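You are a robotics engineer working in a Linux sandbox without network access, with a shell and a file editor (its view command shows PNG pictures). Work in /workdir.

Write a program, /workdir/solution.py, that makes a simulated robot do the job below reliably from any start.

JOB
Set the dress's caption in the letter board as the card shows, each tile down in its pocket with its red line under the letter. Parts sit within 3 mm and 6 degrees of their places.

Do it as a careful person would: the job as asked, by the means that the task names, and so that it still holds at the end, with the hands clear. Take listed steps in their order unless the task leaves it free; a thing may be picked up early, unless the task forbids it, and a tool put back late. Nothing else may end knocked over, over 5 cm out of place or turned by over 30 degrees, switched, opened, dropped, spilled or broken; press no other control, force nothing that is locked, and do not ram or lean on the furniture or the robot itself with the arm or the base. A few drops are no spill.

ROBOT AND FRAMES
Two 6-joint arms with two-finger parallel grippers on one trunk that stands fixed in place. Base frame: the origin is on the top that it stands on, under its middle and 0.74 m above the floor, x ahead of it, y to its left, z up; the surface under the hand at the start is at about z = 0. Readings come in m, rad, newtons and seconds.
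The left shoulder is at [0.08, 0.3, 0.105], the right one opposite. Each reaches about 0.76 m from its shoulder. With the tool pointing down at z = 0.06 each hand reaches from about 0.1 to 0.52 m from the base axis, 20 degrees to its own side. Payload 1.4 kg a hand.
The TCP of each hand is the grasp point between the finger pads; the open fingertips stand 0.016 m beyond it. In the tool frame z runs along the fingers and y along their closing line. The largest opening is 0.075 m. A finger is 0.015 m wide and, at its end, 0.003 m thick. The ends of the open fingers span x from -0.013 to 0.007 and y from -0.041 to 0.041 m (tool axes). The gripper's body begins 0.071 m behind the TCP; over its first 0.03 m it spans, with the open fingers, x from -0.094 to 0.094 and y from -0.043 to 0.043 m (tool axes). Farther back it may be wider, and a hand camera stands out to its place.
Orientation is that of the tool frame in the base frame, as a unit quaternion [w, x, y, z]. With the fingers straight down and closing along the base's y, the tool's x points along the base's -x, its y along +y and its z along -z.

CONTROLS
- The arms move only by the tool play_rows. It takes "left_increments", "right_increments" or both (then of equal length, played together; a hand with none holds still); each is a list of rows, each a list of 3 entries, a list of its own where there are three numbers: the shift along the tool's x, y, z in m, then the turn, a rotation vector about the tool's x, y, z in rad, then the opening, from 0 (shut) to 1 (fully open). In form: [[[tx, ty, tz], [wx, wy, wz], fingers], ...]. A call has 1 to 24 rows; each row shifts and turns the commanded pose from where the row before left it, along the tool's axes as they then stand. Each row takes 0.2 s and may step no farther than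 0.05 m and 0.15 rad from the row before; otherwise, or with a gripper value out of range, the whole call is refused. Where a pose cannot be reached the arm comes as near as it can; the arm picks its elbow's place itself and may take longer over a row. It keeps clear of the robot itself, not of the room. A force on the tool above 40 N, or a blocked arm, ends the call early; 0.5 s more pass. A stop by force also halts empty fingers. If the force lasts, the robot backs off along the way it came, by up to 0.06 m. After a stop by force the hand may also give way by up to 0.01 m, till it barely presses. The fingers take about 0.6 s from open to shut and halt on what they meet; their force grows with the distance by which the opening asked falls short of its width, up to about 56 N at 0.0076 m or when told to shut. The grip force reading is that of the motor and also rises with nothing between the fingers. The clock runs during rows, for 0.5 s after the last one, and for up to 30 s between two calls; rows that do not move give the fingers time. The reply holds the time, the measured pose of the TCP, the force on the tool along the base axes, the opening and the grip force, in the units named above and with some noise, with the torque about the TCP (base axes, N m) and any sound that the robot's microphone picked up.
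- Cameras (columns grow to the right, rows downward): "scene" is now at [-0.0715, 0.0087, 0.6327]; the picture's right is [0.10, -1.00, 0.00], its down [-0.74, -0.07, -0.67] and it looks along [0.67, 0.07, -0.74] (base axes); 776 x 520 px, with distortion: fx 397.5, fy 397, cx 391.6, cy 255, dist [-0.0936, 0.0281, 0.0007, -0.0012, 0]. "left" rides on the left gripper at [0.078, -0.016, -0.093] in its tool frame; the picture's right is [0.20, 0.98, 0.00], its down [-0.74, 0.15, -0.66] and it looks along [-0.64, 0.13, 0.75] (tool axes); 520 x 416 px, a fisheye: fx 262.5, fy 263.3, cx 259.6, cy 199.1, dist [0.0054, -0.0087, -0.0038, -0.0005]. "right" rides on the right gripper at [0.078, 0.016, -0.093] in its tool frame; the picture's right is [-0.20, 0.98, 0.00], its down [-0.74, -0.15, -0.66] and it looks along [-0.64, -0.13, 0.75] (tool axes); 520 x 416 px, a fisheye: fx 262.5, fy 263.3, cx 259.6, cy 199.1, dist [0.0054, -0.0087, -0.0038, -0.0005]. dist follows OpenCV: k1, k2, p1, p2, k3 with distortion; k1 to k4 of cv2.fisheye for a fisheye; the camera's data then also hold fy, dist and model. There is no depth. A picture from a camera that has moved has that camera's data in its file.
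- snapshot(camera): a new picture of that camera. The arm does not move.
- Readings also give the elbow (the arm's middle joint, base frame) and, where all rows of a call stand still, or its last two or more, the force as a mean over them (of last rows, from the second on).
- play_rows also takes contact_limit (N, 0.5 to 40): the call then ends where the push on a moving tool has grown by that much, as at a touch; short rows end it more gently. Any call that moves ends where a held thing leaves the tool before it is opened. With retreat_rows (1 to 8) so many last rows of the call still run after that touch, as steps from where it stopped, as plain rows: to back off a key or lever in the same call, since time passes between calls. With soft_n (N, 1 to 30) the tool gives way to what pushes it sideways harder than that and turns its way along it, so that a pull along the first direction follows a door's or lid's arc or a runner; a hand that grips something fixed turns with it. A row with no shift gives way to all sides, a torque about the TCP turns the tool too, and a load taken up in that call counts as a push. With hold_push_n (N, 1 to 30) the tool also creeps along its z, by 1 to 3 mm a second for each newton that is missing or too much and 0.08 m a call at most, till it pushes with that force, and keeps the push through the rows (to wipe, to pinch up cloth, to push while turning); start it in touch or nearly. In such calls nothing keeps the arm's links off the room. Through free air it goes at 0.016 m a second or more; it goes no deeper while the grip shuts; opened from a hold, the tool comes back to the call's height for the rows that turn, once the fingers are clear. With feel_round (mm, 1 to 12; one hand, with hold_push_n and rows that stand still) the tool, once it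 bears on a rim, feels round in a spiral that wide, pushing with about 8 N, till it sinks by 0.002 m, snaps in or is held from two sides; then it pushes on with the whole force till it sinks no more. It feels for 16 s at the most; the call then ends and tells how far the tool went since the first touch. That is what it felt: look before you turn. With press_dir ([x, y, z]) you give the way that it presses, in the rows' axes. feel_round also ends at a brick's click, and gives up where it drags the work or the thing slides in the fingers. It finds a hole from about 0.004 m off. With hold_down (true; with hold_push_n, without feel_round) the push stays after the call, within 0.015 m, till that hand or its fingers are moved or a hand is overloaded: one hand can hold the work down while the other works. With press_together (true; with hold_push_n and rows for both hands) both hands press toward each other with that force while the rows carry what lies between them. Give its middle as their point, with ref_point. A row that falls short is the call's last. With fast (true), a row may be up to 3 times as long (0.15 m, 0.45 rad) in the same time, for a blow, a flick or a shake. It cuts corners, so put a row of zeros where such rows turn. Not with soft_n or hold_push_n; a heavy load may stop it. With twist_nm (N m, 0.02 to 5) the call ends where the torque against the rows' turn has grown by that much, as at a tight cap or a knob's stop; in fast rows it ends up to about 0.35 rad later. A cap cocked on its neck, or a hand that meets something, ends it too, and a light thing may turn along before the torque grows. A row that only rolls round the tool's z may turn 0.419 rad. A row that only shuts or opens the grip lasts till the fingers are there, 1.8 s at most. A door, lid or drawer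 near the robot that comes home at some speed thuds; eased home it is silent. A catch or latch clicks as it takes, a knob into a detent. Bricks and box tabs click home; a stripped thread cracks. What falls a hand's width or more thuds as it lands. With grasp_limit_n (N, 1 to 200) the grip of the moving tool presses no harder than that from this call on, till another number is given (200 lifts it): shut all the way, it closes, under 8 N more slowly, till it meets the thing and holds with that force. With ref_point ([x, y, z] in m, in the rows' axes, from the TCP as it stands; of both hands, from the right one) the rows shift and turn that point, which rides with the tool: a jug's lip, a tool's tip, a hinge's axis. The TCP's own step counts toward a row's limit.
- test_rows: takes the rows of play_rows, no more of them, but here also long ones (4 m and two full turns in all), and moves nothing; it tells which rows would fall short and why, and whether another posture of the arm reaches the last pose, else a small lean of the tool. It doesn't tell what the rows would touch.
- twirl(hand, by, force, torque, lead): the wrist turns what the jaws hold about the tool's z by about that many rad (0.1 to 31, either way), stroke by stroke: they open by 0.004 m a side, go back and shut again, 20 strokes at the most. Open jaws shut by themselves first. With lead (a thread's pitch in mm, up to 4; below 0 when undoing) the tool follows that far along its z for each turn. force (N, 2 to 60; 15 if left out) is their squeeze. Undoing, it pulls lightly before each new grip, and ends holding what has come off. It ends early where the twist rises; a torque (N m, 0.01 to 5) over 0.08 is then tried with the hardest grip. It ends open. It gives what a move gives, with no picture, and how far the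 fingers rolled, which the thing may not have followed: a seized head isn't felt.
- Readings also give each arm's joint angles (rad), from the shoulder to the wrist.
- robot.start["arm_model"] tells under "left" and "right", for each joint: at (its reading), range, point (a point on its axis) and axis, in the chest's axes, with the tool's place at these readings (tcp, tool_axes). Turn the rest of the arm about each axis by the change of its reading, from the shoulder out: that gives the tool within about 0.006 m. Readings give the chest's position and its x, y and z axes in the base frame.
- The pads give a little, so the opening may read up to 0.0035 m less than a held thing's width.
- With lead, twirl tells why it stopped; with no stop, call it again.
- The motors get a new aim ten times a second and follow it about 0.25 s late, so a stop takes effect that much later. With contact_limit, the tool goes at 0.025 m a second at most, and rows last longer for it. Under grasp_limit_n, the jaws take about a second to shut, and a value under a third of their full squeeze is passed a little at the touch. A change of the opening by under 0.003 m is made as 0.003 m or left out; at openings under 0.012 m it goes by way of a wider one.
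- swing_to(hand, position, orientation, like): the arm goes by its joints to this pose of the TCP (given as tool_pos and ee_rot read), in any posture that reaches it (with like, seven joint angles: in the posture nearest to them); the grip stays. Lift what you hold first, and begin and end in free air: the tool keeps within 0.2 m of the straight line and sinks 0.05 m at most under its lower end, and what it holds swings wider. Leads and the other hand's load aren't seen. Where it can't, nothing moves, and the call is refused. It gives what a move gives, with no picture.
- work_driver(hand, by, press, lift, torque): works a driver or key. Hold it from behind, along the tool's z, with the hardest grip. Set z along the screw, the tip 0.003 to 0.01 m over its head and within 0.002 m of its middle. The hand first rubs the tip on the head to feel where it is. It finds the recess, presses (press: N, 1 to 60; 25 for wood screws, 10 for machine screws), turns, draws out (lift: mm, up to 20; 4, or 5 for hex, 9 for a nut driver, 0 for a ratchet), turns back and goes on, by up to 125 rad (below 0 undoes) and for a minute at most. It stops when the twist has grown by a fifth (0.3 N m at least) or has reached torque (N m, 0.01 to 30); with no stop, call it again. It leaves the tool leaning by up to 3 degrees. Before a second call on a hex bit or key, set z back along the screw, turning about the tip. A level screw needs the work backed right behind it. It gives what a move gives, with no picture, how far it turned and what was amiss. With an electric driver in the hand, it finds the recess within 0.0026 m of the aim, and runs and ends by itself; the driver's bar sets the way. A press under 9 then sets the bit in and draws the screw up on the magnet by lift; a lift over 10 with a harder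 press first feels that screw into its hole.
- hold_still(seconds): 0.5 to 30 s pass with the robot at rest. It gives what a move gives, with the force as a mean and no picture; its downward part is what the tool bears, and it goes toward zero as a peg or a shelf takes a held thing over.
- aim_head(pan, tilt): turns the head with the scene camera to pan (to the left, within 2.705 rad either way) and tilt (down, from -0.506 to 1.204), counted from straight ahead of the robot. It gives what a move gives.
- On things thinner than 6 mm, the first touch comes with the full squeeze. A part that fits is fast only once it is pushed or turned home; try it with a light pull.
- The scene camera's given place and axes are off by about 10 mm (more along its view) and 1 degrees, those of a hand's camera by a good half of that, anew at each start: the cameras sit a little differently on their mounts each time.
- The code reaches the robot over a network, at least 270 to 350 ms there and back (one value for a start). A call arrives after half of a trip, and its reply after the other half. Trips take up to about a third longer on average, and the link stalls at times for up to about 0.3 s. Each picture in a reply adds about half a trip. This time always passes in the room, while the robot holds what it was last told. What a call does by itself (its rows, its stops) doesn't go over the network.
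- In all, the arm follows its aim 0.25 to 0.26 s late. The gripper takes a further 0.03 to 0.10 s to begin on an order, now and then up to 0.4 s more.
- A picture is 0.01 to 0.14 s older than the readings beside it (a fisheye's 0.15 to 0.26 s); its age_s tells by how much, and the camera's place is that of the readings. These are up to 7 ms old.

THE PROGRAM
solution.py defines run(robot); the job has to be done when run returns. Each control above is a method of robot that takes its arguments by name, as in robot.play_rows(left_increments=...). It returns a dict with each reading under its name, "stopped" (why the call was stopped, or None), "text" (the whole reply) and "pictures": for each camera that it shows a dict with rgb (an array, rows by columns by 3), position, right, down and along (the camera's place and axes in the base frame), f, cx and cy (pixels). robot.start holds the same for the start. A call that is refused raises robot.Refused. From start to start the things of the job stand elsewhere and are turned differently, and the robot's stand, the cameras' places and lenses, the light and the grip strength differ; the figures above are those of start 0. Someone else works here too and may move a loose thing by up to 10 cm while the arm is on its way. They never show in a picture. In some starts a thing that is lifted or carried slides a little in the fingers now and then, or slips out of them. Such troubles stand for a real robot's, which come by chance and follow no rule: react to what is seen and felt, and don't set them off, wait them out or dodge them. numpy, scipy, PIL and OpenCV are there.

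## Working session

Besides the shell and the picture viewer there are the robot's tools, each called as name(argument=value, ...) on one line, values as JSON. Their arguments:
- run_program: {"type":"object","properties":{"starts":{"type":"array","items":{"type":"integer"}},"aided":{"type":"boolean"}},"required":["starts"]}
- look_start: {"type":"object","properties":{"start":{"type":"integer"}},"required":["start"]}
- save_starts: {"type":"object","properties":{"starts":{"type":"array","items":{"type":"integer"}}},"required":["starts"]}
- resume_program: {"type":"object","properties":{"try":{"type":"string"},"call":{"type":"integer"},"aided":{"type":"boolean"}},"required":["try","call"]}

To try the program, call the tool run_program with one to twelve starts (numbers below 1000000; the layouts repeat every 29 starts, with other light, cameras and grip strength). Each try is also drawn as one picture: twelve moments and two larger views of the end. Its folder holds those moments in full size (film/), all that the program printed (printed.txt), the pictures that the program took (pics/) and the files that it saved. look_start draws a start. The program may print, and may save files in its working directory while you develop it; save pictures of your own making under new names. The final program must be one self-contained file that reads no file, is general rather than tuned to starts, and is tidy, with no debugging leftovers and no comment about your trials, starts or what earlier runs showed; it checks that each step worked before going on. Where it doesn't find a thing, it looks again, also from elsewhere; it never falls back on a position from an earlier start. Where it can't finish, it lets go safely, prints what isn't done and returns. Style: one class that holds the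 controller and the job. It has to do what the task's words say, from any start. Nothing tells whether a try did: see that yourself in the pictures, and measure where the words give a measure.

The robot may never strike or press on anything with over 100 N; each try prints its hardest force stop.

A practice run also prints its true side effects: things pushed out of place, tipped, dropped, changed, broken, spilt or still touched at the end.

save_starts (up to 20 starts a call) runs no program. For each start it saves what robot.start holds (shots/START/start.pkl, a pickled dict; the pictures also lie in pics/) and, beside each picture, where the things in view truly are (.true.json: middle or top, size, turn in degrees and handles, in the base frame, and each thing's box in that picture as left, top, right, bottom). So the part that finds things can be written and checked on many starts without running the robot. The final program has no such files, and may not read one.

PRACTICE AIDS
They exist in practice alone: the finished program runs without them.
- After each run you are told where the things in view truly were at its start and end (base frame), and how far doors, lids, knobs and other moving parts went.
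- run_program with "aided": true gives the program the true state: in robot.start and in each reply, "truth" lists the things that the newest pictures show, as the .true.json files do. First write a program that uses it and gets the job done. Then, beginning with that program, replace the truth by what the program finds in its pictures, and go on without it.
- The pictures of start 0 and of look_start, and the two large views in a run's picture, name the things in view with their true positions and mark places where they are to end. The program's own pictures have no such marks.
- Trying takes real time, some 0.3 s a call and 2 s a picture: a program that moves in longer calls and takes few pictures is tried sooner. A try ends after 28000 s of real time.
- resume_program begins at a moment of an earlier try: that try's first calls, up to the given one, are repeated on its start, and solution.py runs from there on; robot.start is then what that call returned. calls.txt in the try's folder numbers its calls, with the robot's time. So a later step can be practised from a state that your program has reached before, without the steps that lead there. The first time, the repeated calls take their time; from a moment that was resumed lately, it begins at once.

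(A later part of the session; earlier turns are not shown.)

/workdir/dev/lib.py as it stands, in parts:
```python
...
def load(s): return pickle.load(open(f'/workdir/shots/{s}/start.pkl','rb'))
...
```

```bash
cd /workdir/dev && cat src/c_cam.py src/d_find.py
```

```text
# ---------------------------------------------------------------- cameras

def make_view(picture):
    axes = np.array([picture["right"], picture["down"], picture["along"]], float).T
    pose = shift(*picture["position"])
    pose[:3, :3] = Rotation.from_matrix(axes).as_matrix()
    return Record(image=picture["rgb"].astype(np.float32), told=pose, pose=pose,
                  focal=np.array([picture["f"], picture["fy"]]),
                  centre=np.array([picture["cx"], picture["cy"]]),
                  dist=np.array(picture["dist"], float), fisheye=picture["model"] == "fisheye")


def project(view, points):
    """Pixels of points given in the camera's frame."""
    x, y, z = np.moveaxis(points, -1, 0)
    if view.fisheye:
        r = np.hypot(x, y) + 1e-12
        angle = np.minimum(np.arctan2(r, z), 1.6)
        gain = angle * np.polyval(np.append(view.dist[::-1], 1), angle ** 2) / r
        return np.stack([x * gain, y * gain], -1) * view.focal + view.centre
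    k1, k2, p1, p2, k3 = view.dist
    x, y = x / np.maximum(z, 1e-3), y / np.maximum(z, 1e-3)
    r2 = x * x + y * y
    gain = np.polyval([k3, k2, k1, 1], np.minimum(r2, 3))
    return np.stack([x * gain + 2 * p1 * x * y + p2 * (r2 + 2 * x * x),
                     y * gain + 2 * p2 * x * y + p1 * (r2 + 2 * y * y)], -1) * view.focal + view.centre


def pixels_of(view, pose, points):
    """Pixels of points given in the frame of a thing that stands at pose."""
    return project(view, apply(inverse(view.pose) @ pose, points))


def rays(view, pixels):
    """Directions, in the camera's frame, in which pixels look."""
    pixels = np.asarray(pixels, float).reshape(-1, 2)
    if view.fisheye:
        m = (pixels - view.centre) / view.focal
        seen = angle = np.hypot(*m.T) + 1e-12
        for _ in range(6):
            angle = seen / np.polyval(np.append(view.dist[::-1], 1), angle ** 2)
        return np.column_stack([m * (np.sin(angle) / seen)[:, None], np.cos(angle)])
    m = cv2.undistortPoints(((pixels - view.centre) / view.focal)[:, None], np.eye(3), view.dist)
    return np.column_stack([m[:, 0], np.ones(len(m))])


def on_plane(view, pixels, height):
    """Where the rays of pixels meet a level plane."""
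    way = rays(view, pixels) @ view.pose[:3, :3].T
    length = (height - view.pose[2, 3]) / np.minimum(way[:, 2], -1e-3)
    return view.pose[:2, 3] + way[:, :2] * length[:, None]


def in_picture(view, pixels, border=0):
    size = np.array(view.image.shape[1::-1])
    inside = np.all((pixels >= border) & (pixels <= size - 1 - border), -1)
    if view.fisheye:
        inside &= np.linalg.norm(pixels - view.centre, axis=-1) < 1.04 * view.focal[0] - border
    return inside


def sample(image, pixels):
    grid = np.clip(pixels, -1e4, 1e4).astype(np.float32).reshape(len(pixels), -1, 2)
    values = cv2.remap(image, grid, None, cv2.INTER_LINEAR, borderMode=cv2.BORDER_REPLICATE)
    return values.reshape(pixels.shape[:-1] + image.shape[2:])


def face_grid(half, step, z=0.0):
    """Points on a rectangle, row by row from its top left."""
    x, y = np.meshgrid(np.arange(-half[0] + step / 2, half[0], step),
                       np.arange(half[1] - step / 2, -half[1], -step))
    return np.stack([x, y, np.full_like(x, z)], -1)


def greenness(colour):
    return (colour[..., 1] - colour[..., 0]) / (colour.mean(-1) + 8)


def redness(colour):
    return (colour[..., 0] - colour[..., 1]) / (colour.mean(-1) + 20)


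def creaminess(colour):
    return ((colour[..., 0] + colour[..., 1]) / 2 - colour[..., 2]) / (colour.mean(-1) + 20)


def blurred(image, sigma):
    return cv2.GaussianBlur(image, (0, 0), sigma)


def white_balance(view):
    """Gains for the colours that make the table come out a middle grey."""
    pixels = pixels_of(view, shift(0.42, 0, 0), face_grid([0.3, 0.45], 0.01).reshape(-1, 3))
    colours = sample(view.image, pixels)[in_picture(view, pixels, 4)]
    colours = colours[colours.mean(-1) > 0.55 * np.percentile(colours.mean(-1), 85)]
    return (140 / np.median(colours, 0)).astype(np.float32)


def shadow(view, shapes, grow=0):
    """Mask of what convex shapes, given as points in the camera's frame, cover in the picture."""
    mask = np.zeros(view.image.shape[:2], np.uint8)
    for points in shapes:
        points = np.concatenate([points, ((points[:, None] + points) / 2).reshape(-1, 3)])
        if points[:, 2].max() > 0.01:
            pixels = np.clip(project(view, points), -2000, 2000).round().astype(np.int32)
            cv2.fillConvexPoly(mask, cv2.convexHull(pixels), 255)
    if grow:
        mask = cv2.dilate(mask, cv2.getStructuringElement(cv2.MORPH_ELLIPSE, (2 * grow + 1,) * 2))
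    return mask


# ---------------------------------------------------------------- fitting models to edges
# A model is an array with a row for each point on an edge: place, direction along the edge,
# direction inward, and the look of the edge.

def rectangle(half, counts, reach=0.75):
    """Points on the sides of a rectangle, with the outward normal at each."""
    points, normals = [], []
    for normal in np.array([(1, 0), (-1, 0), (0, 1), (0, -1)]):
        for along in np.linspace(-reach, reach, counts[abs(normal[0])]):
            points.append((normal + along * normal[::-1]) * half)
            normals.append(normal)
    return np.array(points, float), np.array(normals, float)


def level_edges(points, z, inward, look):
    zero = np.zeros(len(points))
    return np.column_stack([points, zero + z, inward[:, ::-1], zero, inward, zero, zero + look])


def moved_edges(pose, edges):
    axes = pose[:3, :3].T
    return np.column_stack([apply(pose, edges[:, :3]), edges[:, 3:6] @ axes, edges[:, 6:9] @ axes,
                            edges[:, 9]])


def board_edges(eye, empty):
    """Outline of the board, and of the floors of its empty pockets, as seen from eye."""
    above = eye[2] - BOARD_TOP
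    points, normals = rectangle(BOARD_HALF, (48, 32), 0.96)
    outside = ((eye[:2] - points) * normals).sum(1) > 0
    outline = level_edges(points, np.where(outside, CHAMFER, BOARD_TOP - CHAMFER), -normals, DARKER)
    points, normals = rectangle(POCKET_HALF, (5, 6))
    centres = np.repeat(POCKETS[empty], len(points), 0)
    points, normals = centres + np.tile(points, (len(empty), 1)), np.tile(normals, (len(empty), 1))
    beyond = ((eye[:2] - points) * normals).sum(1)
    z = np.where(beyond < 0, POCKET_FLOOR, np.where(beyond > above, BOARD_TOP, BOARD_TOP - CHAMFER))
    points = points + normals * CHAMFER * (beyond > above)[:, None]
    at_rim = points + (eye[:2] - points) * ((BOARD_TOP - z) / np.maximum(eye[2] - z, 1e-3))[:, None]
    seen = np.all(np.abs(at_rim - centres) < POCKET_HALF + 1.01 * CHAMFER, 1)
    return np.concatenate([outline, level_edges(points, z, normals, GREENER)[seen]])


def tile_edges(eye):
    """Outline of a tile, the rim of its face and the edges of its red line, as seen from eye."""
    edges = []
    for first, second in combinations(np.concatenate([np.eye(3), -np.eye(3)]), 2):
        along, out = np.cross(first, second), first + second
        middle = out * TILE / 2 + [0, 0, TILE[2] / 2]
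        way = (eye - middle) / np.linalg.norm(eye - middle)
        least, most = sorted([way @ first, way @ second])
        if along.any() and (least < 0 < most or least > 0.15 and out[2] > 0):
            normal = out if least > 0 else np.cross(along, way) * (np.cross(along, way) @ out)
            normal = normal / np.linalg.norm(normal)
            length = np.abs(along) @ TILE
            for step in length * np.linspace(-0.38, 0.38, round(length / 0.004)):
                edges.append([*middle + ROUNDING * (normal - out) + step * along, *along,
                              *-(normal * [1, 1, least < 0]), DIFFERENT if least > 0 else CREAMIER])
    if shows_face(eye):
        bar, out = rectangle(BAR_HALF, (6, 3))
        edges += list(level_edges(bar + [0, BAR_Y], TILE[2], -out, DARKER))
    return np.array(edges)


def shows_face(eye):
    return eye[2] - TILE[2] > 0.17 * np.linalg.norm(eye)


def find_edges(view, relative, edges, radius, hidden):
    """Search across each edge of a model: where it shows, the normal there, and what was in sight."""
    pixels = project(view, apply(relative, edges[:, :3]))
    along, inward = (project(view, apply(relative, edges[:, :3] + 1e-4 * edges[:, k:k + 3])) - pixels
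                     for k in (3, 6))
    along /= np.linalg.norm(along, axis=1, keepdims=True) + 1e-12
    normal = along[:, ::-1] * [-1, 1]
    normal *= np.sign((normal * inward).sum(1))[:, None]
    steps = np.arange(-radius - 3, radius + 3.1, 0.5)
    lines = pixels[:, None] + steps[:, None] * normal[:, None]
    colour = np.mean([sample(view.image, lines + k * along[:, None]) for k in (-1, 0, 1)], 0)
    level, look, rows = colour[..., 1:].mean(-1), edges[:, 9:], np.arange(len(edges))

    def slope(values, sigma):
        return 2 * ndimage.gaussian_filter1d(values, sigma, axis=1, order=1)

    def peaks(values):
        return (values >= np.roll(values, 1, 1)) & (values >= np.roll(values, -1, 1))

    light = slope(level, 1.5) / (ndimage.maximum_filter1d(level, 9, axis=1) + 20)
    response = np.select(
        [look == GREENER, look == DARKER, look == CREAMIER],
        [0.7 * slope(greenness(colour), 2), -light, np.abs(light) + 2 * slope(creaminess(colour), 2)], np.abs(light))
    strength = np.sqrt(np.maximum(response, 0)) * peaks(response) * (np.abs(steps) <= radius)
    best = np.argmax(strength / (1 + (steps / radius) ** 2), 1)
    found = strength[rows, best] > 0.14

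    # Ratios pick an edge out but shift it toward the dark side, so the plain colours place it.
    change = slope(colour, 1.5)
    response = np.where(look == GREENER, response, (change * change[rows, best, None]).sum(-1))
    best = np.argmax(response * (np.abs(steps - steps[best, None]) < 1.6), 1).clip(1, len(steps) - 2)
    before, top, after = (response[rows, best + k] for k in (-1, 0, 1))
    offset = steps[best] + np.clip(0.25 * (before - after) / (before - 2 * top + after - 1e-9), -0.5, 0.5)
    visible = in_picture(view, pixels, 4)
    if hidden is not None:
        visible &= sample(hidden, pixels) == 0
    return pixels + offset[:, None] * normal, normal, found & visible & peaks(response)[rows, best], visible


def fit_model(view, pose, model, sigma, radii, hidden=None, pivot=(0, 0, 0), start=None):
    """Refine the pose of a thing by its edges; sigma tells how far it may move about the pivot."""
    guess = inverse(view.pose) @ pose @ shift(*pivot)
    weight = 1 / np.asarray(sigma, float) ** 2
    relative = inverse(view.pose) @ (pose if start is None else start)
    for radius in radii:
        edges = model(inverse(relative)[:3, 3])
        pixels, normal, found, visible = find_edges(view, relative, edges, radius, hidden)
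        if found.sum() < 8:
            return Record(pose=pose, share=0.0, count=0)
        points, pixels, normal = edges[found, :3], pixels[found], normal[found]
        for _ in range(4):
            seen = project(view, apply(relative, points))
            miss = ((seen - pixels) * normal).sum(1)
            rate = np.stack([((project(view, apply(relative, points + step)) - seen) * normal).sum(1)
                             for step in 1e-5 * np.eye(3)], 1) / 1e-5
            rate = np.hstack([rate, np.cross(points - pivot, rate)])
            trust = 1 / (1 + (miss / (0.3 * radius)) ** 2) ** 2
            strayed = untwist(inverse(guess) @ relative @ shift(*pivot))
            information = rate.T @ (rate * trust[:, None])
            step = np.linalg.solve(information + np.diag(weight), -rate.T @ (trust * miss) - weight * strayed)
            relative = relative @ shift(*pivot) @ twist(step) @ inverse(shift(*pivot))
    count = np.count_nonzero(np.abs(miss) < 1.0)
    return Record(pose=view.pose @ relative, share=count / visible.sum(), count=count, information=information)


def search_model(view, pose, model, sigma, tries, hidden=None, pivot=(0, 0, 0), enough=0.8):
    """Fit a model from several guesses about pose, and keep the best fit that stays near it."""
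    steps = np.random.default_rng(0).normal(0, sigma, (tries, 6))
    steps[0] = 0
    anchor, best = pose @ shift(*pivot), Record(pose=pose, share=0.0, count=0)
    for step in steps:
        guess = anchor @ twist(step) @ inverse(shift(*pivot))
        fit = fit_model(view, guess, model, sigma, (12, 12, 8, 5, 3, 2), hidden, pivot)
        fit.offset = untwist(inverse(anchor) @ fit.pose @ shift(*pivot))
        if fit.count > best.count and np.all(np.abs(fit.offset) < 5 * np.asarray(sigma)):
            best = fit
        if best.share > enough:
            break
    return best


def finger_edges(width):
    """Outline of the two fingers as the hand's camera sees them, in the tool frame."""
    edges = []
    for mirror in ([1, 1, 1], [1, -1, 1]):
        corners = (FINGER_OUTLINE + [0, width / 2, 0]) * mirror
        middle = np.array([-0.005, width / 2 + 0.004, -0.03]) * mirror
        for a, b, count in zip(corners, corners[1:], (8, 10, 1, 3, 14)):
            for point in np.linspace(a, b, count + 2)[1:-1]:
                edges.append([*point, *(b - a), *(middle - point), DARKER])
    edges = np.array(edges)
    edges[:, 3:9] *= 30
    return edges


def hand_shapes(width):
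    """Convex shapes that cover the fingers and the palm, in the tool frame."""
    finger = np.array([[x, width / 2 + y, z] for z, back, front, thick in
                       [(0.016, -0.007, 0.007, 0.003), (-0.06, -0.065, 0.015, 0.022)]
                       for x in (back, front) for y in (0, thick)])
    return [finger, finger * [1, -1, 1], box_corners([0.11, 0.14, -0.035]) + [-0.039, 0, -0.058]]


# ---------------------------------------------------------------- finding things

def green_outlines(view):
    """Hulls of the large dark green patches in a picture, for several ideas of green."""
    image = blurred(view.image, 1)
    for least in (0.15, 0.22, 0.3, 0.1):
        mask = ((greenness(image) > least) & (image.mean(-1) < 100)).astype(np.uint8)
        for mask in (mask, cv2.morphologyEx(mask, cv2.MORPH_OPEN, np.ones((3, 3)))):
            contours = cv2.findContours(mask, cv2.RETR_LIST, cv2.CHAIN_APPROX_NONE)[0]
            hulls = sorted(map(cv2.convexHull, contours), key=cv2.contourArea, reverse=True)
            yield from (hull[:, 0] for hull in hulls[:6] if cv2.contourArea(hull) > 1500)


def find_board(view, model, hidden):
    """Fit of the board, wherever it lies in a picture from the head, or None."""
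    best = None
    for hull in green_outlines(view):
        centre, size, angle = cv2.minAreaRect(on_plane(view, hull, BOARD_TOP).astype(np.float32))
        if np.abs(np.sort(size)[::-1] / (2 * BOARD_HALF) - 1).max() > 0.3:
            continue
        for flip in (0, np.pi):
            guess = flat(*centre, np.radians(angle) + flip + np.pi / 2 * (size[0] < size[1]))
            fit = search_model(view, guess, model, [0.008, 0.008, 0.004, 0.01, 0.01, 0.02], 4, hidden)
            if best is None or fit.count > best.count:
                best = fit
        if best.share > 0.75:
            break
    return best if best and best.share > 0.5 and board_agrees(view, best.pose, hidden) else None


def board_agrees(view, pose, hidden):
    """Whether the board ends where pose says; a fit can be off by a whole pocket."""
    eye = (inverse(pose) @ view.pose)[:3, 3]
    points, normals = rectangle(BOARD_HALF, (20, 20), 0.9)
    facing = ((eye[:2] - points) * normals).sum(1) > 0
    outer, *inner = (pixels_of(view, pose, np.column_stack([points + out * normals, BOARD_TOP * ~(facing & (out > 0))]))
                     for out in (0.01, -0.002, -0.022))
    visible = np.linalg.norm(inner[0] - outer, axis=1) > 3
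    for pixels in (inner[0], outer):
        visible &= in_picture(view, pixels, 4) & (sample(hidden, pixels) == 0)
    wrong = sample(view.image, np.array(inner))[..., 0].min(0) > 0.7 * sample(view.image, outer)[:, 0]
    wrong, visible = ((flags & visible).reshape(4, 20).sum(1) for flags in (wrong, visible))
    return not np.any((visible >= 6) & (wrong > 0.65 * visible))


def find_card(view):
    """Pose of the card in a picture from the head, or None."""
    points, normals = rectangle(PANEL_HALF, (30, 30), 0.9)
    edges = level_edges(points, 0, -normals, DARKER)
    corners = np.array([[-1, 1, 0], [1, 1, 0], [1, -1, 0], [-1, -1, 0]]) * np.append(PANEL_HALF, 0)
    for hull in green_outlines(view):
        way = rays(view, hull)[:, :2]
        quad = np.array([way[np.argmax(way @ corner)] for corner in [(-1, -1), (1, -1), (1, 1), (-1, 1)]])
        solved, rotation, place = cv2.solvePnP(corners, quad, np.eye(3), None, flags=cv2.SOLVEPNP_IPPE)
        if not solved or not np.isfinite(rotation).all():
            continue
        guess = view.pose @ twist(np.concatenate([place, rotation])[:, 0])
        fit = fit_model(view, guess, lambda eye: edges, [0.02] * 3 + [0.1] * 3, (8, 5, 3, 2))
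        foot = apply(fit.pose, corners[2:])[:, 2]
        if fit.share > 0.75 and 0.7 < lean_of(fit.pose) < 1.5 and np.abs(foot).max() < 0.05:
            return fit.pose
    return None


def read_glyph(view, pose, z=TILE[2], scale=1.0):
    """The ink on a tile's face above its red line, as a picture with a pixel for each millimetre."""
    points = face_grid([0.013, 0.013], 0.0005, z) + [0, 0.003, 0]
    points[..., :2] *= scale
    face = sample(view.image, pixels_of(view, pose, points)).mean(-1)
    face = cv2.resize(face, None, fx=0.5, fy=0.5, interpolation=cv2.INTER_AREA)
    return np.clip(1 - face / np.percentile(face, 85), 0, 1)


def read_card(view, pose):
    """The glyph for each pocket that the card shows filled."""
    glyphs = {}
    for pocket, centre in enumerate(CELLS):
        cell = pose @ shift(*centre, 0)
        face = sample(view.image, pixels_of(view, cell, face_grid([0.02, 0.026], 0.002)))
        if np.percentile(face.mean(-1), 75) > 90:
            glyphs[pocket] = read_glyph(view, cell, 0, CELL_SCALE)
    return glyphs


def likeness(a, b):
    """Correlation of two glyphs at the best of some small shifts and stretches."""
    a = blurred(a, 0.8)
    return max(cv2.matchTemplate(np.pad(blurred(cv2.resize(b, (width, height)), 0.8), 4), a,
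                                 cv2.TM_CCOEFF_NORMED).max()
               for width in (24, 26, 28) for height in (24, 26, 28))


def red_lines(view, hidden):
    """Pixels of each red patch in a picture."""
    red = redness(blurred(view.image, 0.7)) * (hidden == 0)
    labels, _ = ndimage.label(red > 0.16, np.ones((3, 3)))
    for label, window in enumerate(ndimage.find_objects(labels), 1):
        patch = red[window] * (labels[window] == label)
        rows, columns = np.nonzero(patch > 0.5 * patch.max())
        if patch.max() > 0.22 and 5 <= len(rows) < 4000:
            yield np.column_stack([columns + window[1].start, rows + window[0].start])


def learn_print(view, pose):
    """What is printed on a tile: the ink at points of its face, and the edges of its glyph."""
    points = face_grid(TILE[:2] / 2 - 0.001, 0.00025, TILE[2])
    face = sample(view.image, pixels_of(view, pose, points))[..., 1] + 1
    ink = 1 - face / blurred(cv2.dilate(face, np.ones((33, 33))), 12)
    glyph = (ink > 0.55 * np.percentile(ink, 95)) & (points[..., 1] > BAR_Y + 0.003)
    glyph[:4] = glyph[:, :4] = glyph[:, -4:] = False
    contours = cv2.findContours(glyph.astype(np.uint8), cv2.RETR_LIST, cv2.CHAIN_APPROX_NONE)[0]
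    columns, rows = np.concatenate([np.zeros((0, 1, 2), int), *contours])[::12, 0].T
    ink = blurred(ink, 2)
    down, right = (slope[rows, columns] for slope in np.gradient(ink))
    inward = np.column_stack([right, -down]) / (np.hypot(right, down)[:, None] + 1e-9)
    edges = level_edges(points[rows, columns, :2], TILE[2], inward, DARKER)
    points = points[3::7, 3::7].reshape(-1, 3)
    x, y = 50 * points[:, :2].T
    shading = np.linalg.qr(np.column_stack([x ** 0, x, y, x * x, x * y, y * y]))[0]
    return Record(points=points, ink=ink[3::7, 3::7].ravel(), shading=shading, edges=edges)


def print_match(view, poses, printed):
    """Correlation of a tile's print with what a picture shows of its face, apart from shading."""
    seen = -np.log(sample(view.image[..., 1], pixels_of(view, poses, printed.points)) + 15)
    seen, ink = (values - values @ printed.shading @ printed.shading.T for values in (seen, printed.ink))
    return seen @ ink / (np.linalg.norm(seen, axis=-1) * np.linalg.norm(ink) + 1e-9)


def seek_print(view, pose, printed, sigma):
    """The pose near a given one at which a picture best shows a tile's print."""
    random = np.random.default_rng(0)
    steps = np.concatenate([np.zeros((1, 6)), random.normal(0, 1.3, (300, 6))])
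    for _ in range(4):
        poses = pose @ shift(0, 0, TILE[2]) @ twist(steps * sigma) @ shift(0, 0, -TILE[2])
        order = np.argsort(0.006 * (steps ** 2).sum(1) - print_match(view, poses, printed))[:14]
        steps = np.concatenate([steps[order[:4]], steps[order[0]] + random.multivariate_normal(
            np.zeros(6), 0.5 * np.cov(steps[order].T), 120)])
    return poses[order[0]]


def fit_tile(view, pose, hidden, sigma, printed=None, lowest=-1.0):
    """Refine the pose of a tile by its edges above the lowest height, and by its print if that is known."""
    def model(eye):
        edges = tile_edges(eye)
        edges = edges[apply(pose, edges[:, :3])[:, 2] > lowest]
        return np.concatenate([edges, printed.edges]) if by_print else edges

    eye = (inverse(pose) @ view.pose)[:3, 3]
    by_print = printed is not None and shows_face(eye)
    start = seek_print(view, pose, printed, sigma) if by_print else pose
    radii = (3, 2, 2) if by_print or np.linalg.norm(eye) > 0.2 else (6, 4, 3, 2)
    fit = fit_model(view, pose, model, sigma, radii, hidden, (0, 0, TILE[2]), start)
    match = print_match(view, fit.pose[None], printed)[0] if by_print else 1
    fit.clear = fit.share > 0.7 and fit.count > 20 and match > 0.8
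    fit.found = fit.share > 0.45 and fit.count > 12 and match > 0.55
    return fit


def follow_tile(view, pose, hidden, sigma, printed, lowest=-1.0):
    """Fit of a tile where it is expected or, if it fits much better there, somewhat farther off."""
    best = first = fit_tile(view, pose, hidden, sigma, printed, lowest)
    for step in np.random.default_rng(0).normal(0, 3 * sigma, (14, 6)):
        if best.clear:
            break
        fit = fit_tile(view, pose @ twist(step), hidden, 2 * sigma, printed, lowest)
        if fit.found and fit.count > max(1.2 * first.count * first.found, best.count * best.found):
            best = fit
    return best


def tile_at_line(view, pixels, height, hidden):
    """Fit of the tile that lies face up at a height and has its red line at these pixels."""
    points = on_plane(view, pixels, height + TILE[2])
    spread, axes = np.linalg.eigh(np.cov(points.T))
    if not 0.5 < np.sqrt(3 * spread[1]) / BAR_HALF[0] < 1.6:
        return None
    yaw = np.arctan2(axes[1, 1], axes[0, 1])
    guesses = [flat(*points.mean(0), yaw + flip, height) @ shift(0, -BAR_Y, 0) for flip in (0, np.pi)]
    fits = [fit_tile(view, guess, hidden, PERCHED if height else LYING) for guess in guesses]
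    return max(fits, key=lambda fit: fit.share)
```

```bash
cd /workdir/dev && cat q6.py; echo ------; cat p1.py; echo -----; cat q2.py; echo ----; cat ov2.py; ls /workdir/runs | tail -30; cat ed.py
```

```text
from q5 import *
q0=np.array([0,.449,1.319,1.393,0,0])
def model(side,q,x,kind):
    T=forward(side,q+x[:6])
    if kind=='comp': T=shift(*(forward(side,q0)-forward(side,q0+x[:6]))[:3,3])@T
    if kind=='radial': T=T.copy(); T[:,:3,3]+=turn('z',q[:,0])[:,:3,:3]@x[15:18]
    if kind=='rotonly': T=T.copy(); T[:,:3,3]=forward(side,q+x[15:21])[:,:3,3]
    return shift(*x[6:9])@T@twist(x[9:15])
X={}
for kind,fp,tp,ep in [('plain',.004,.001,1e-6),('plain',.03,.001,1e-6),('plain',.002,.03,1e-6),('plain',.03,.03,1e-6),('comp',.002,.001,1e-6),('comp',.004,.001,1e-6),('radial',.002,.001,.03),('radial',.03,.001,.03),('rotonly',.002,.001,.03),('rotonly',.03,.001,.03)]:
    tot=[]; xs=[]
    for k,(side,q,T,c) in D.items():
        def res(x,prior=True):
            E=inverse(model(side,q,x,kind))@T
            r=np.c_[E[:,:3,3]/.002,Rotation.from_matrix(E[:,:3,:3]).as_rotvec()/.008]
            return np.r_[r.ravel()/3,x/np.repeat([.05,fp,tp,.007,ep],[6,3,3,3,6])] if prior else r
        f=least_squares(res,np.zeros(21),x_scale=np.repeat([.05,fp,tp,.007,ep],[6,3,3,3,6])); tot.append(np.r_[np.sqrt((res(f.x,False)**2).mean(0)),2*f.cost]); xs.append(f.x)
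    t=np.mean(tot,0); xs=np.array(xs); X[kind,fp,tp]=xs
    print(kind,fp,tp,'mm',np.round(t[:3]*2,2),'deg',np.round(t[3:6]*.46,2),'cost',round(t[6],1),'rms foot',np.round(np.sqrt((xs[:,6:12]**2).mean(0))*1e3,1),'off',np.round(np.sqrt((xs[:,:6]**2).mean(0)),3))
xs=X['plain',.03,.001]; A=np.linalg.lstsq(xs[:,:6],xs[:,6:9],rcond=None)[0]; print(np.round(A.T,2),np.round((xs[:,:6]@A-xs[:,6:9]).std(0)*1e3,1))
print(np.round(np.array([(forward(1,q0)-forward(1,q0+1e-5*e))[:3,3]*1e5 for e in np.eye(6)]).T,2))
------
from lib import *
def fake(s):
    d=load(s); J=Typesetter(Record(start=d)); B,tl=truth(s); J.state[BOARD]=[B[0,3],B[1,3],yaw_of(B)]
    for k in (s,s+29):
        try: v=make_view(load(k)['pictures']['scene'])
        except: continue
        balance(v); c=find_card(v)
        if c is not None:
            f=find_board(v,lambda e:board_edges(e,np.arange(21)),np.zeros(v.image.shape[:2],np.uint8)); c=B@inverse(f.pose)@c; break
    if c is None: c=flat(max(B[0,3]+.27,.7),B[1,3],-np.pi/2,.13)@turn('x',1.05)
    J.card=Record(told=np.eye(4),relative=c); J.glyphs={p:0 for p in [0,1,2,3,4,5,7,8,9,10,11,14,15,16,18,19,20]}
    J.tiles=[Record(pose=T,failed=np.zeros((2,4))) for T in tl]; return J
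if __name__=='__main__':
  for s in [4,8,9,11,12,16,18,19,23,26]:
    J=fake(s); t=time.time(); G=J.grasps; tilt=(np.degrees(np.arccos(-G.pose[:,2,2]))*np.sign(-G.pose[:,2,0])).round().astype(int); inc=np.degrees(np.arcsin(G.pose[:,2,1])).round().astype(int); mis=np.degrees(np.arccos(abs(G.pose[:,:,1]).max(1))).round().astype(int)
    bad=[];hi=[]
    for T in J.tiles:
        c=J.pick_costs(T)
        if np.isinf(c.min()):
            reach=min(J.reach_cost(a,T.pose@G.pose).min() for a in J.arms)
            bad.append((*T.pose[:2,3].round(2).tolist(),round(float(np.hypot(T.pose[0,3]-.06,abs(T.pose[1,3])-.3)),3),'blocked' if reach<9 else 'far'))
        elif abs(tilt[c.min(0).argmin()])>35: k=c.min(0).argmin(); hi.append((int(tilt[k]),int(inc[k]),int(mis[k]),round(float(c.min()),1)))
    J.tiles=[]; o=J.pocket_order(); P=[]
    for p in o:
        c=J.insert_costs(p)+G.to_pick; P.append(int(tilt[c.min(0).argmin()]) if c.min()<99 else 99); J.filled.add(p)
    print(s,'tiles',bad,hi,'pockets',[p for p in P if abs(p)>20],round(time.time()-t))
-----
from lib import *
def J(m):
    q=m['q']; s=1 if m['arm']=='left' else -1
    return s,np.array([-s*q[0],q[1],q[3],q[4],s*(q[5]-np.pi/2),-s*q[6]])
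if __name__=='__main__':
  for run in sys.argv[2:]:
    M=pickle.load(open(f'/workdir/runs/{run}/moves.pkl','rb')); n=0
    print('==',run)
    for m in M:
        st='stopped' in m['text'][:20]
        if m['text'] and (len(m['rows'])<24 or st):
            side,q=J(m)
            qc=backward(side,m['cmd']); d=(np.array(m['pos'])-m['cmd'][:3,3])*1e3
            if np.linalg.norm(d)<16 and not st: continue
            n+=1
            if n<=int(sys.argv[1]): print(m['call'],m['arm'][0],len(m['rows']),'S' if st else ' ','cmd',np.round(qc[1:4],2),'err',np.round(q-qc,2),np.round(d),'F',np.round(m['force']))
    print(n)
----
from ov import *
ims=[]; mode=sys.argv[1]
for a in sys.argv[2:]:
    s,c=a.split(':'); run=sorted(glob.glob(f'/workdir/runs/*_start{s}'))[-1].split('/')[-1]; log=pickle.load(open(f'/workdir/runs/{run}/log.pkl','rb'))
    L=min(log,key=lambda l:abs(l['call']-int(c))); v=view_of(run,L); im=bgr(v.image,1,1)
    def draw(P,model,col,st=1): dots(im,pixels_of(v,P,model((inverse(P)@v.pose)[:3,3])[::st,:3]),1,col,1)
    if mode!='n':
        draw(L['board'],lambda e:board_edges(e,[p for p in range(21) if p not in L['filled']]),(0,255,255),3)
        for P in L.get('fits',[]): draw(P,tile_edges,(0,0,255),2)
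        for P in L['tiles']: draw(P,tile_edges,(255,0,255),3)
        if L['grip'] is not None: draw(L['tool']@L['grip'],tile_edges,(255,0,0),2)
    im=im[:300,40:480].copy(); cv2.putText(im,a,(2,14),0,.5,(0,0,255)); ims.append(im)
grid(ims,3 if len(ims)!=4 else 2)
008_start0
009_start0
010_start1
010_start10
010_start14
010_start5
010_start8
011_start1
012_start1
013_start1
014_start1
015_start30
016_start33
016_start37
016_start38
016_start41
016_start45
016_start48
017_start29
017_start31
017_start32
017_start34
017_start35
017_start36
017_start39
017_start40
017_start42
017_start43
017_start44
017_start46
def sub(f,a,b,n=1):
    f='/workdir/dev/src/'+f if '/' not in f else f
    s=open(f).read(); assert s.count(a)>=1,(f,a); assert n==0 or s.count(a)==1,('many',f,a); open(f,'w').write(s.replace(a,b))
def cut(f,start,end,new):
    f='/workdir/dev/src/'+f if '/' not in f else f
    s=open(f).read(); i=s.index(start); j=s.index(end,i+1) if end else len(s); open(f,'w').write(s[:i]+new+s[j:])
```

```bash
cd /workdir/dev && python - <<'E'
from lib import *
s=load(0)
for k,v in s.items():
    if k not in('pictures','text','arm_model'): print(k,v)
for j in s['arm_model']['left']['joints'] if 'joints' in s['arm_model']['left'] else [s['arm_model']['left']]: print(j)
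print(s['pictures']['left'].keys())
E
```

```text
stopped None
t 0.0
left_tool_pos [0.3978, 0.2968, 0.1141]
left_ee_rot [-0.01, 0.0, 1.0, -0.002]
left_ft_force [0.7, 0.4, -0.3]
left_ft_torque [0.03, 0.0, 0.0]
left_gripper_width 0.075
left_gripper_force 0.0
left_joint angles [0.007, 0.449, 0.0, 1.319, 1.393, 1.567, 0.007]
left_elbow [0.1948, 0.299, 0.343]
right_tool_pos [0.3976, -0.2969, 0.1214]
right_ee_rot [-0.015, 0.0, 1.0, 0.002]
right_ft_force [0.8, 0.3, 0.2]
right_ft_torque [0.0, -0.04, 0.01]
right_gripper_width 0.075
right_gripper_force 0.1
right_joint angles [0.007, 0.459, 0.0, 1.278, 1.435, 1.567, 0.007]
right_elbow [0.197, -0.2991, 0.3419]
chest position [0.0002, 0.0, 0.1051]
chest axes [[1.0, 0.0, 0.0], [0.0, 1.0, 0.0], [0.0, 0.0, 1.0]]
head pan, tilt [0.098, 0.836]
{'at': [0.00698, 0.44907, 0.0, 1.31964, 1.39207, 1.56661, 0.00611], 'range': [[-2.58309, 3.01942], [-1.53589, 2.05949], [0.0, 0.0], [0.03491, 3.05433], [-1.53589, 1.53589], [0.03491, 3.10669], [-2.05949, 2.05949]], 'point': [[0.06, 0.3, -0.0409], [0.08, 0.2998, 0.0], [0.08, 0.2998, 0.0], [0.1946, 0.299, 0.2379], [0.4466, 0.2973, 0.2485], [0.4847, 0.2971, 0.1738], [0.4445, 0.2972, 0.1392]], 'axis': [[0.0, 0.0, -1.0], [0.0069, 1.0, 0.0], [0.0, 0.0, 0.0], [0.0069, 1.0, 0.0], [0.0069, 1.0, 0.0], [0.9998, -0.0069, -0.0191], [0.0192, 0.004, 0.9998]], 'slides': [False, False, False, False, False, False, False], 'tcp': [0.398, 0.2967, 0.0091], 'tool_axes': [[-0.9998, 0.0008, 0.0192], [0.0007, 1.0, -0.0041], [-0.0192, -0.004, -0.9998]]}
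dict_keys(['position', 'right', 'down', 'along', 'f', 'cx', 'cy', 'fy', 'dist', 'model', 'age_s', 'rgb'])
```

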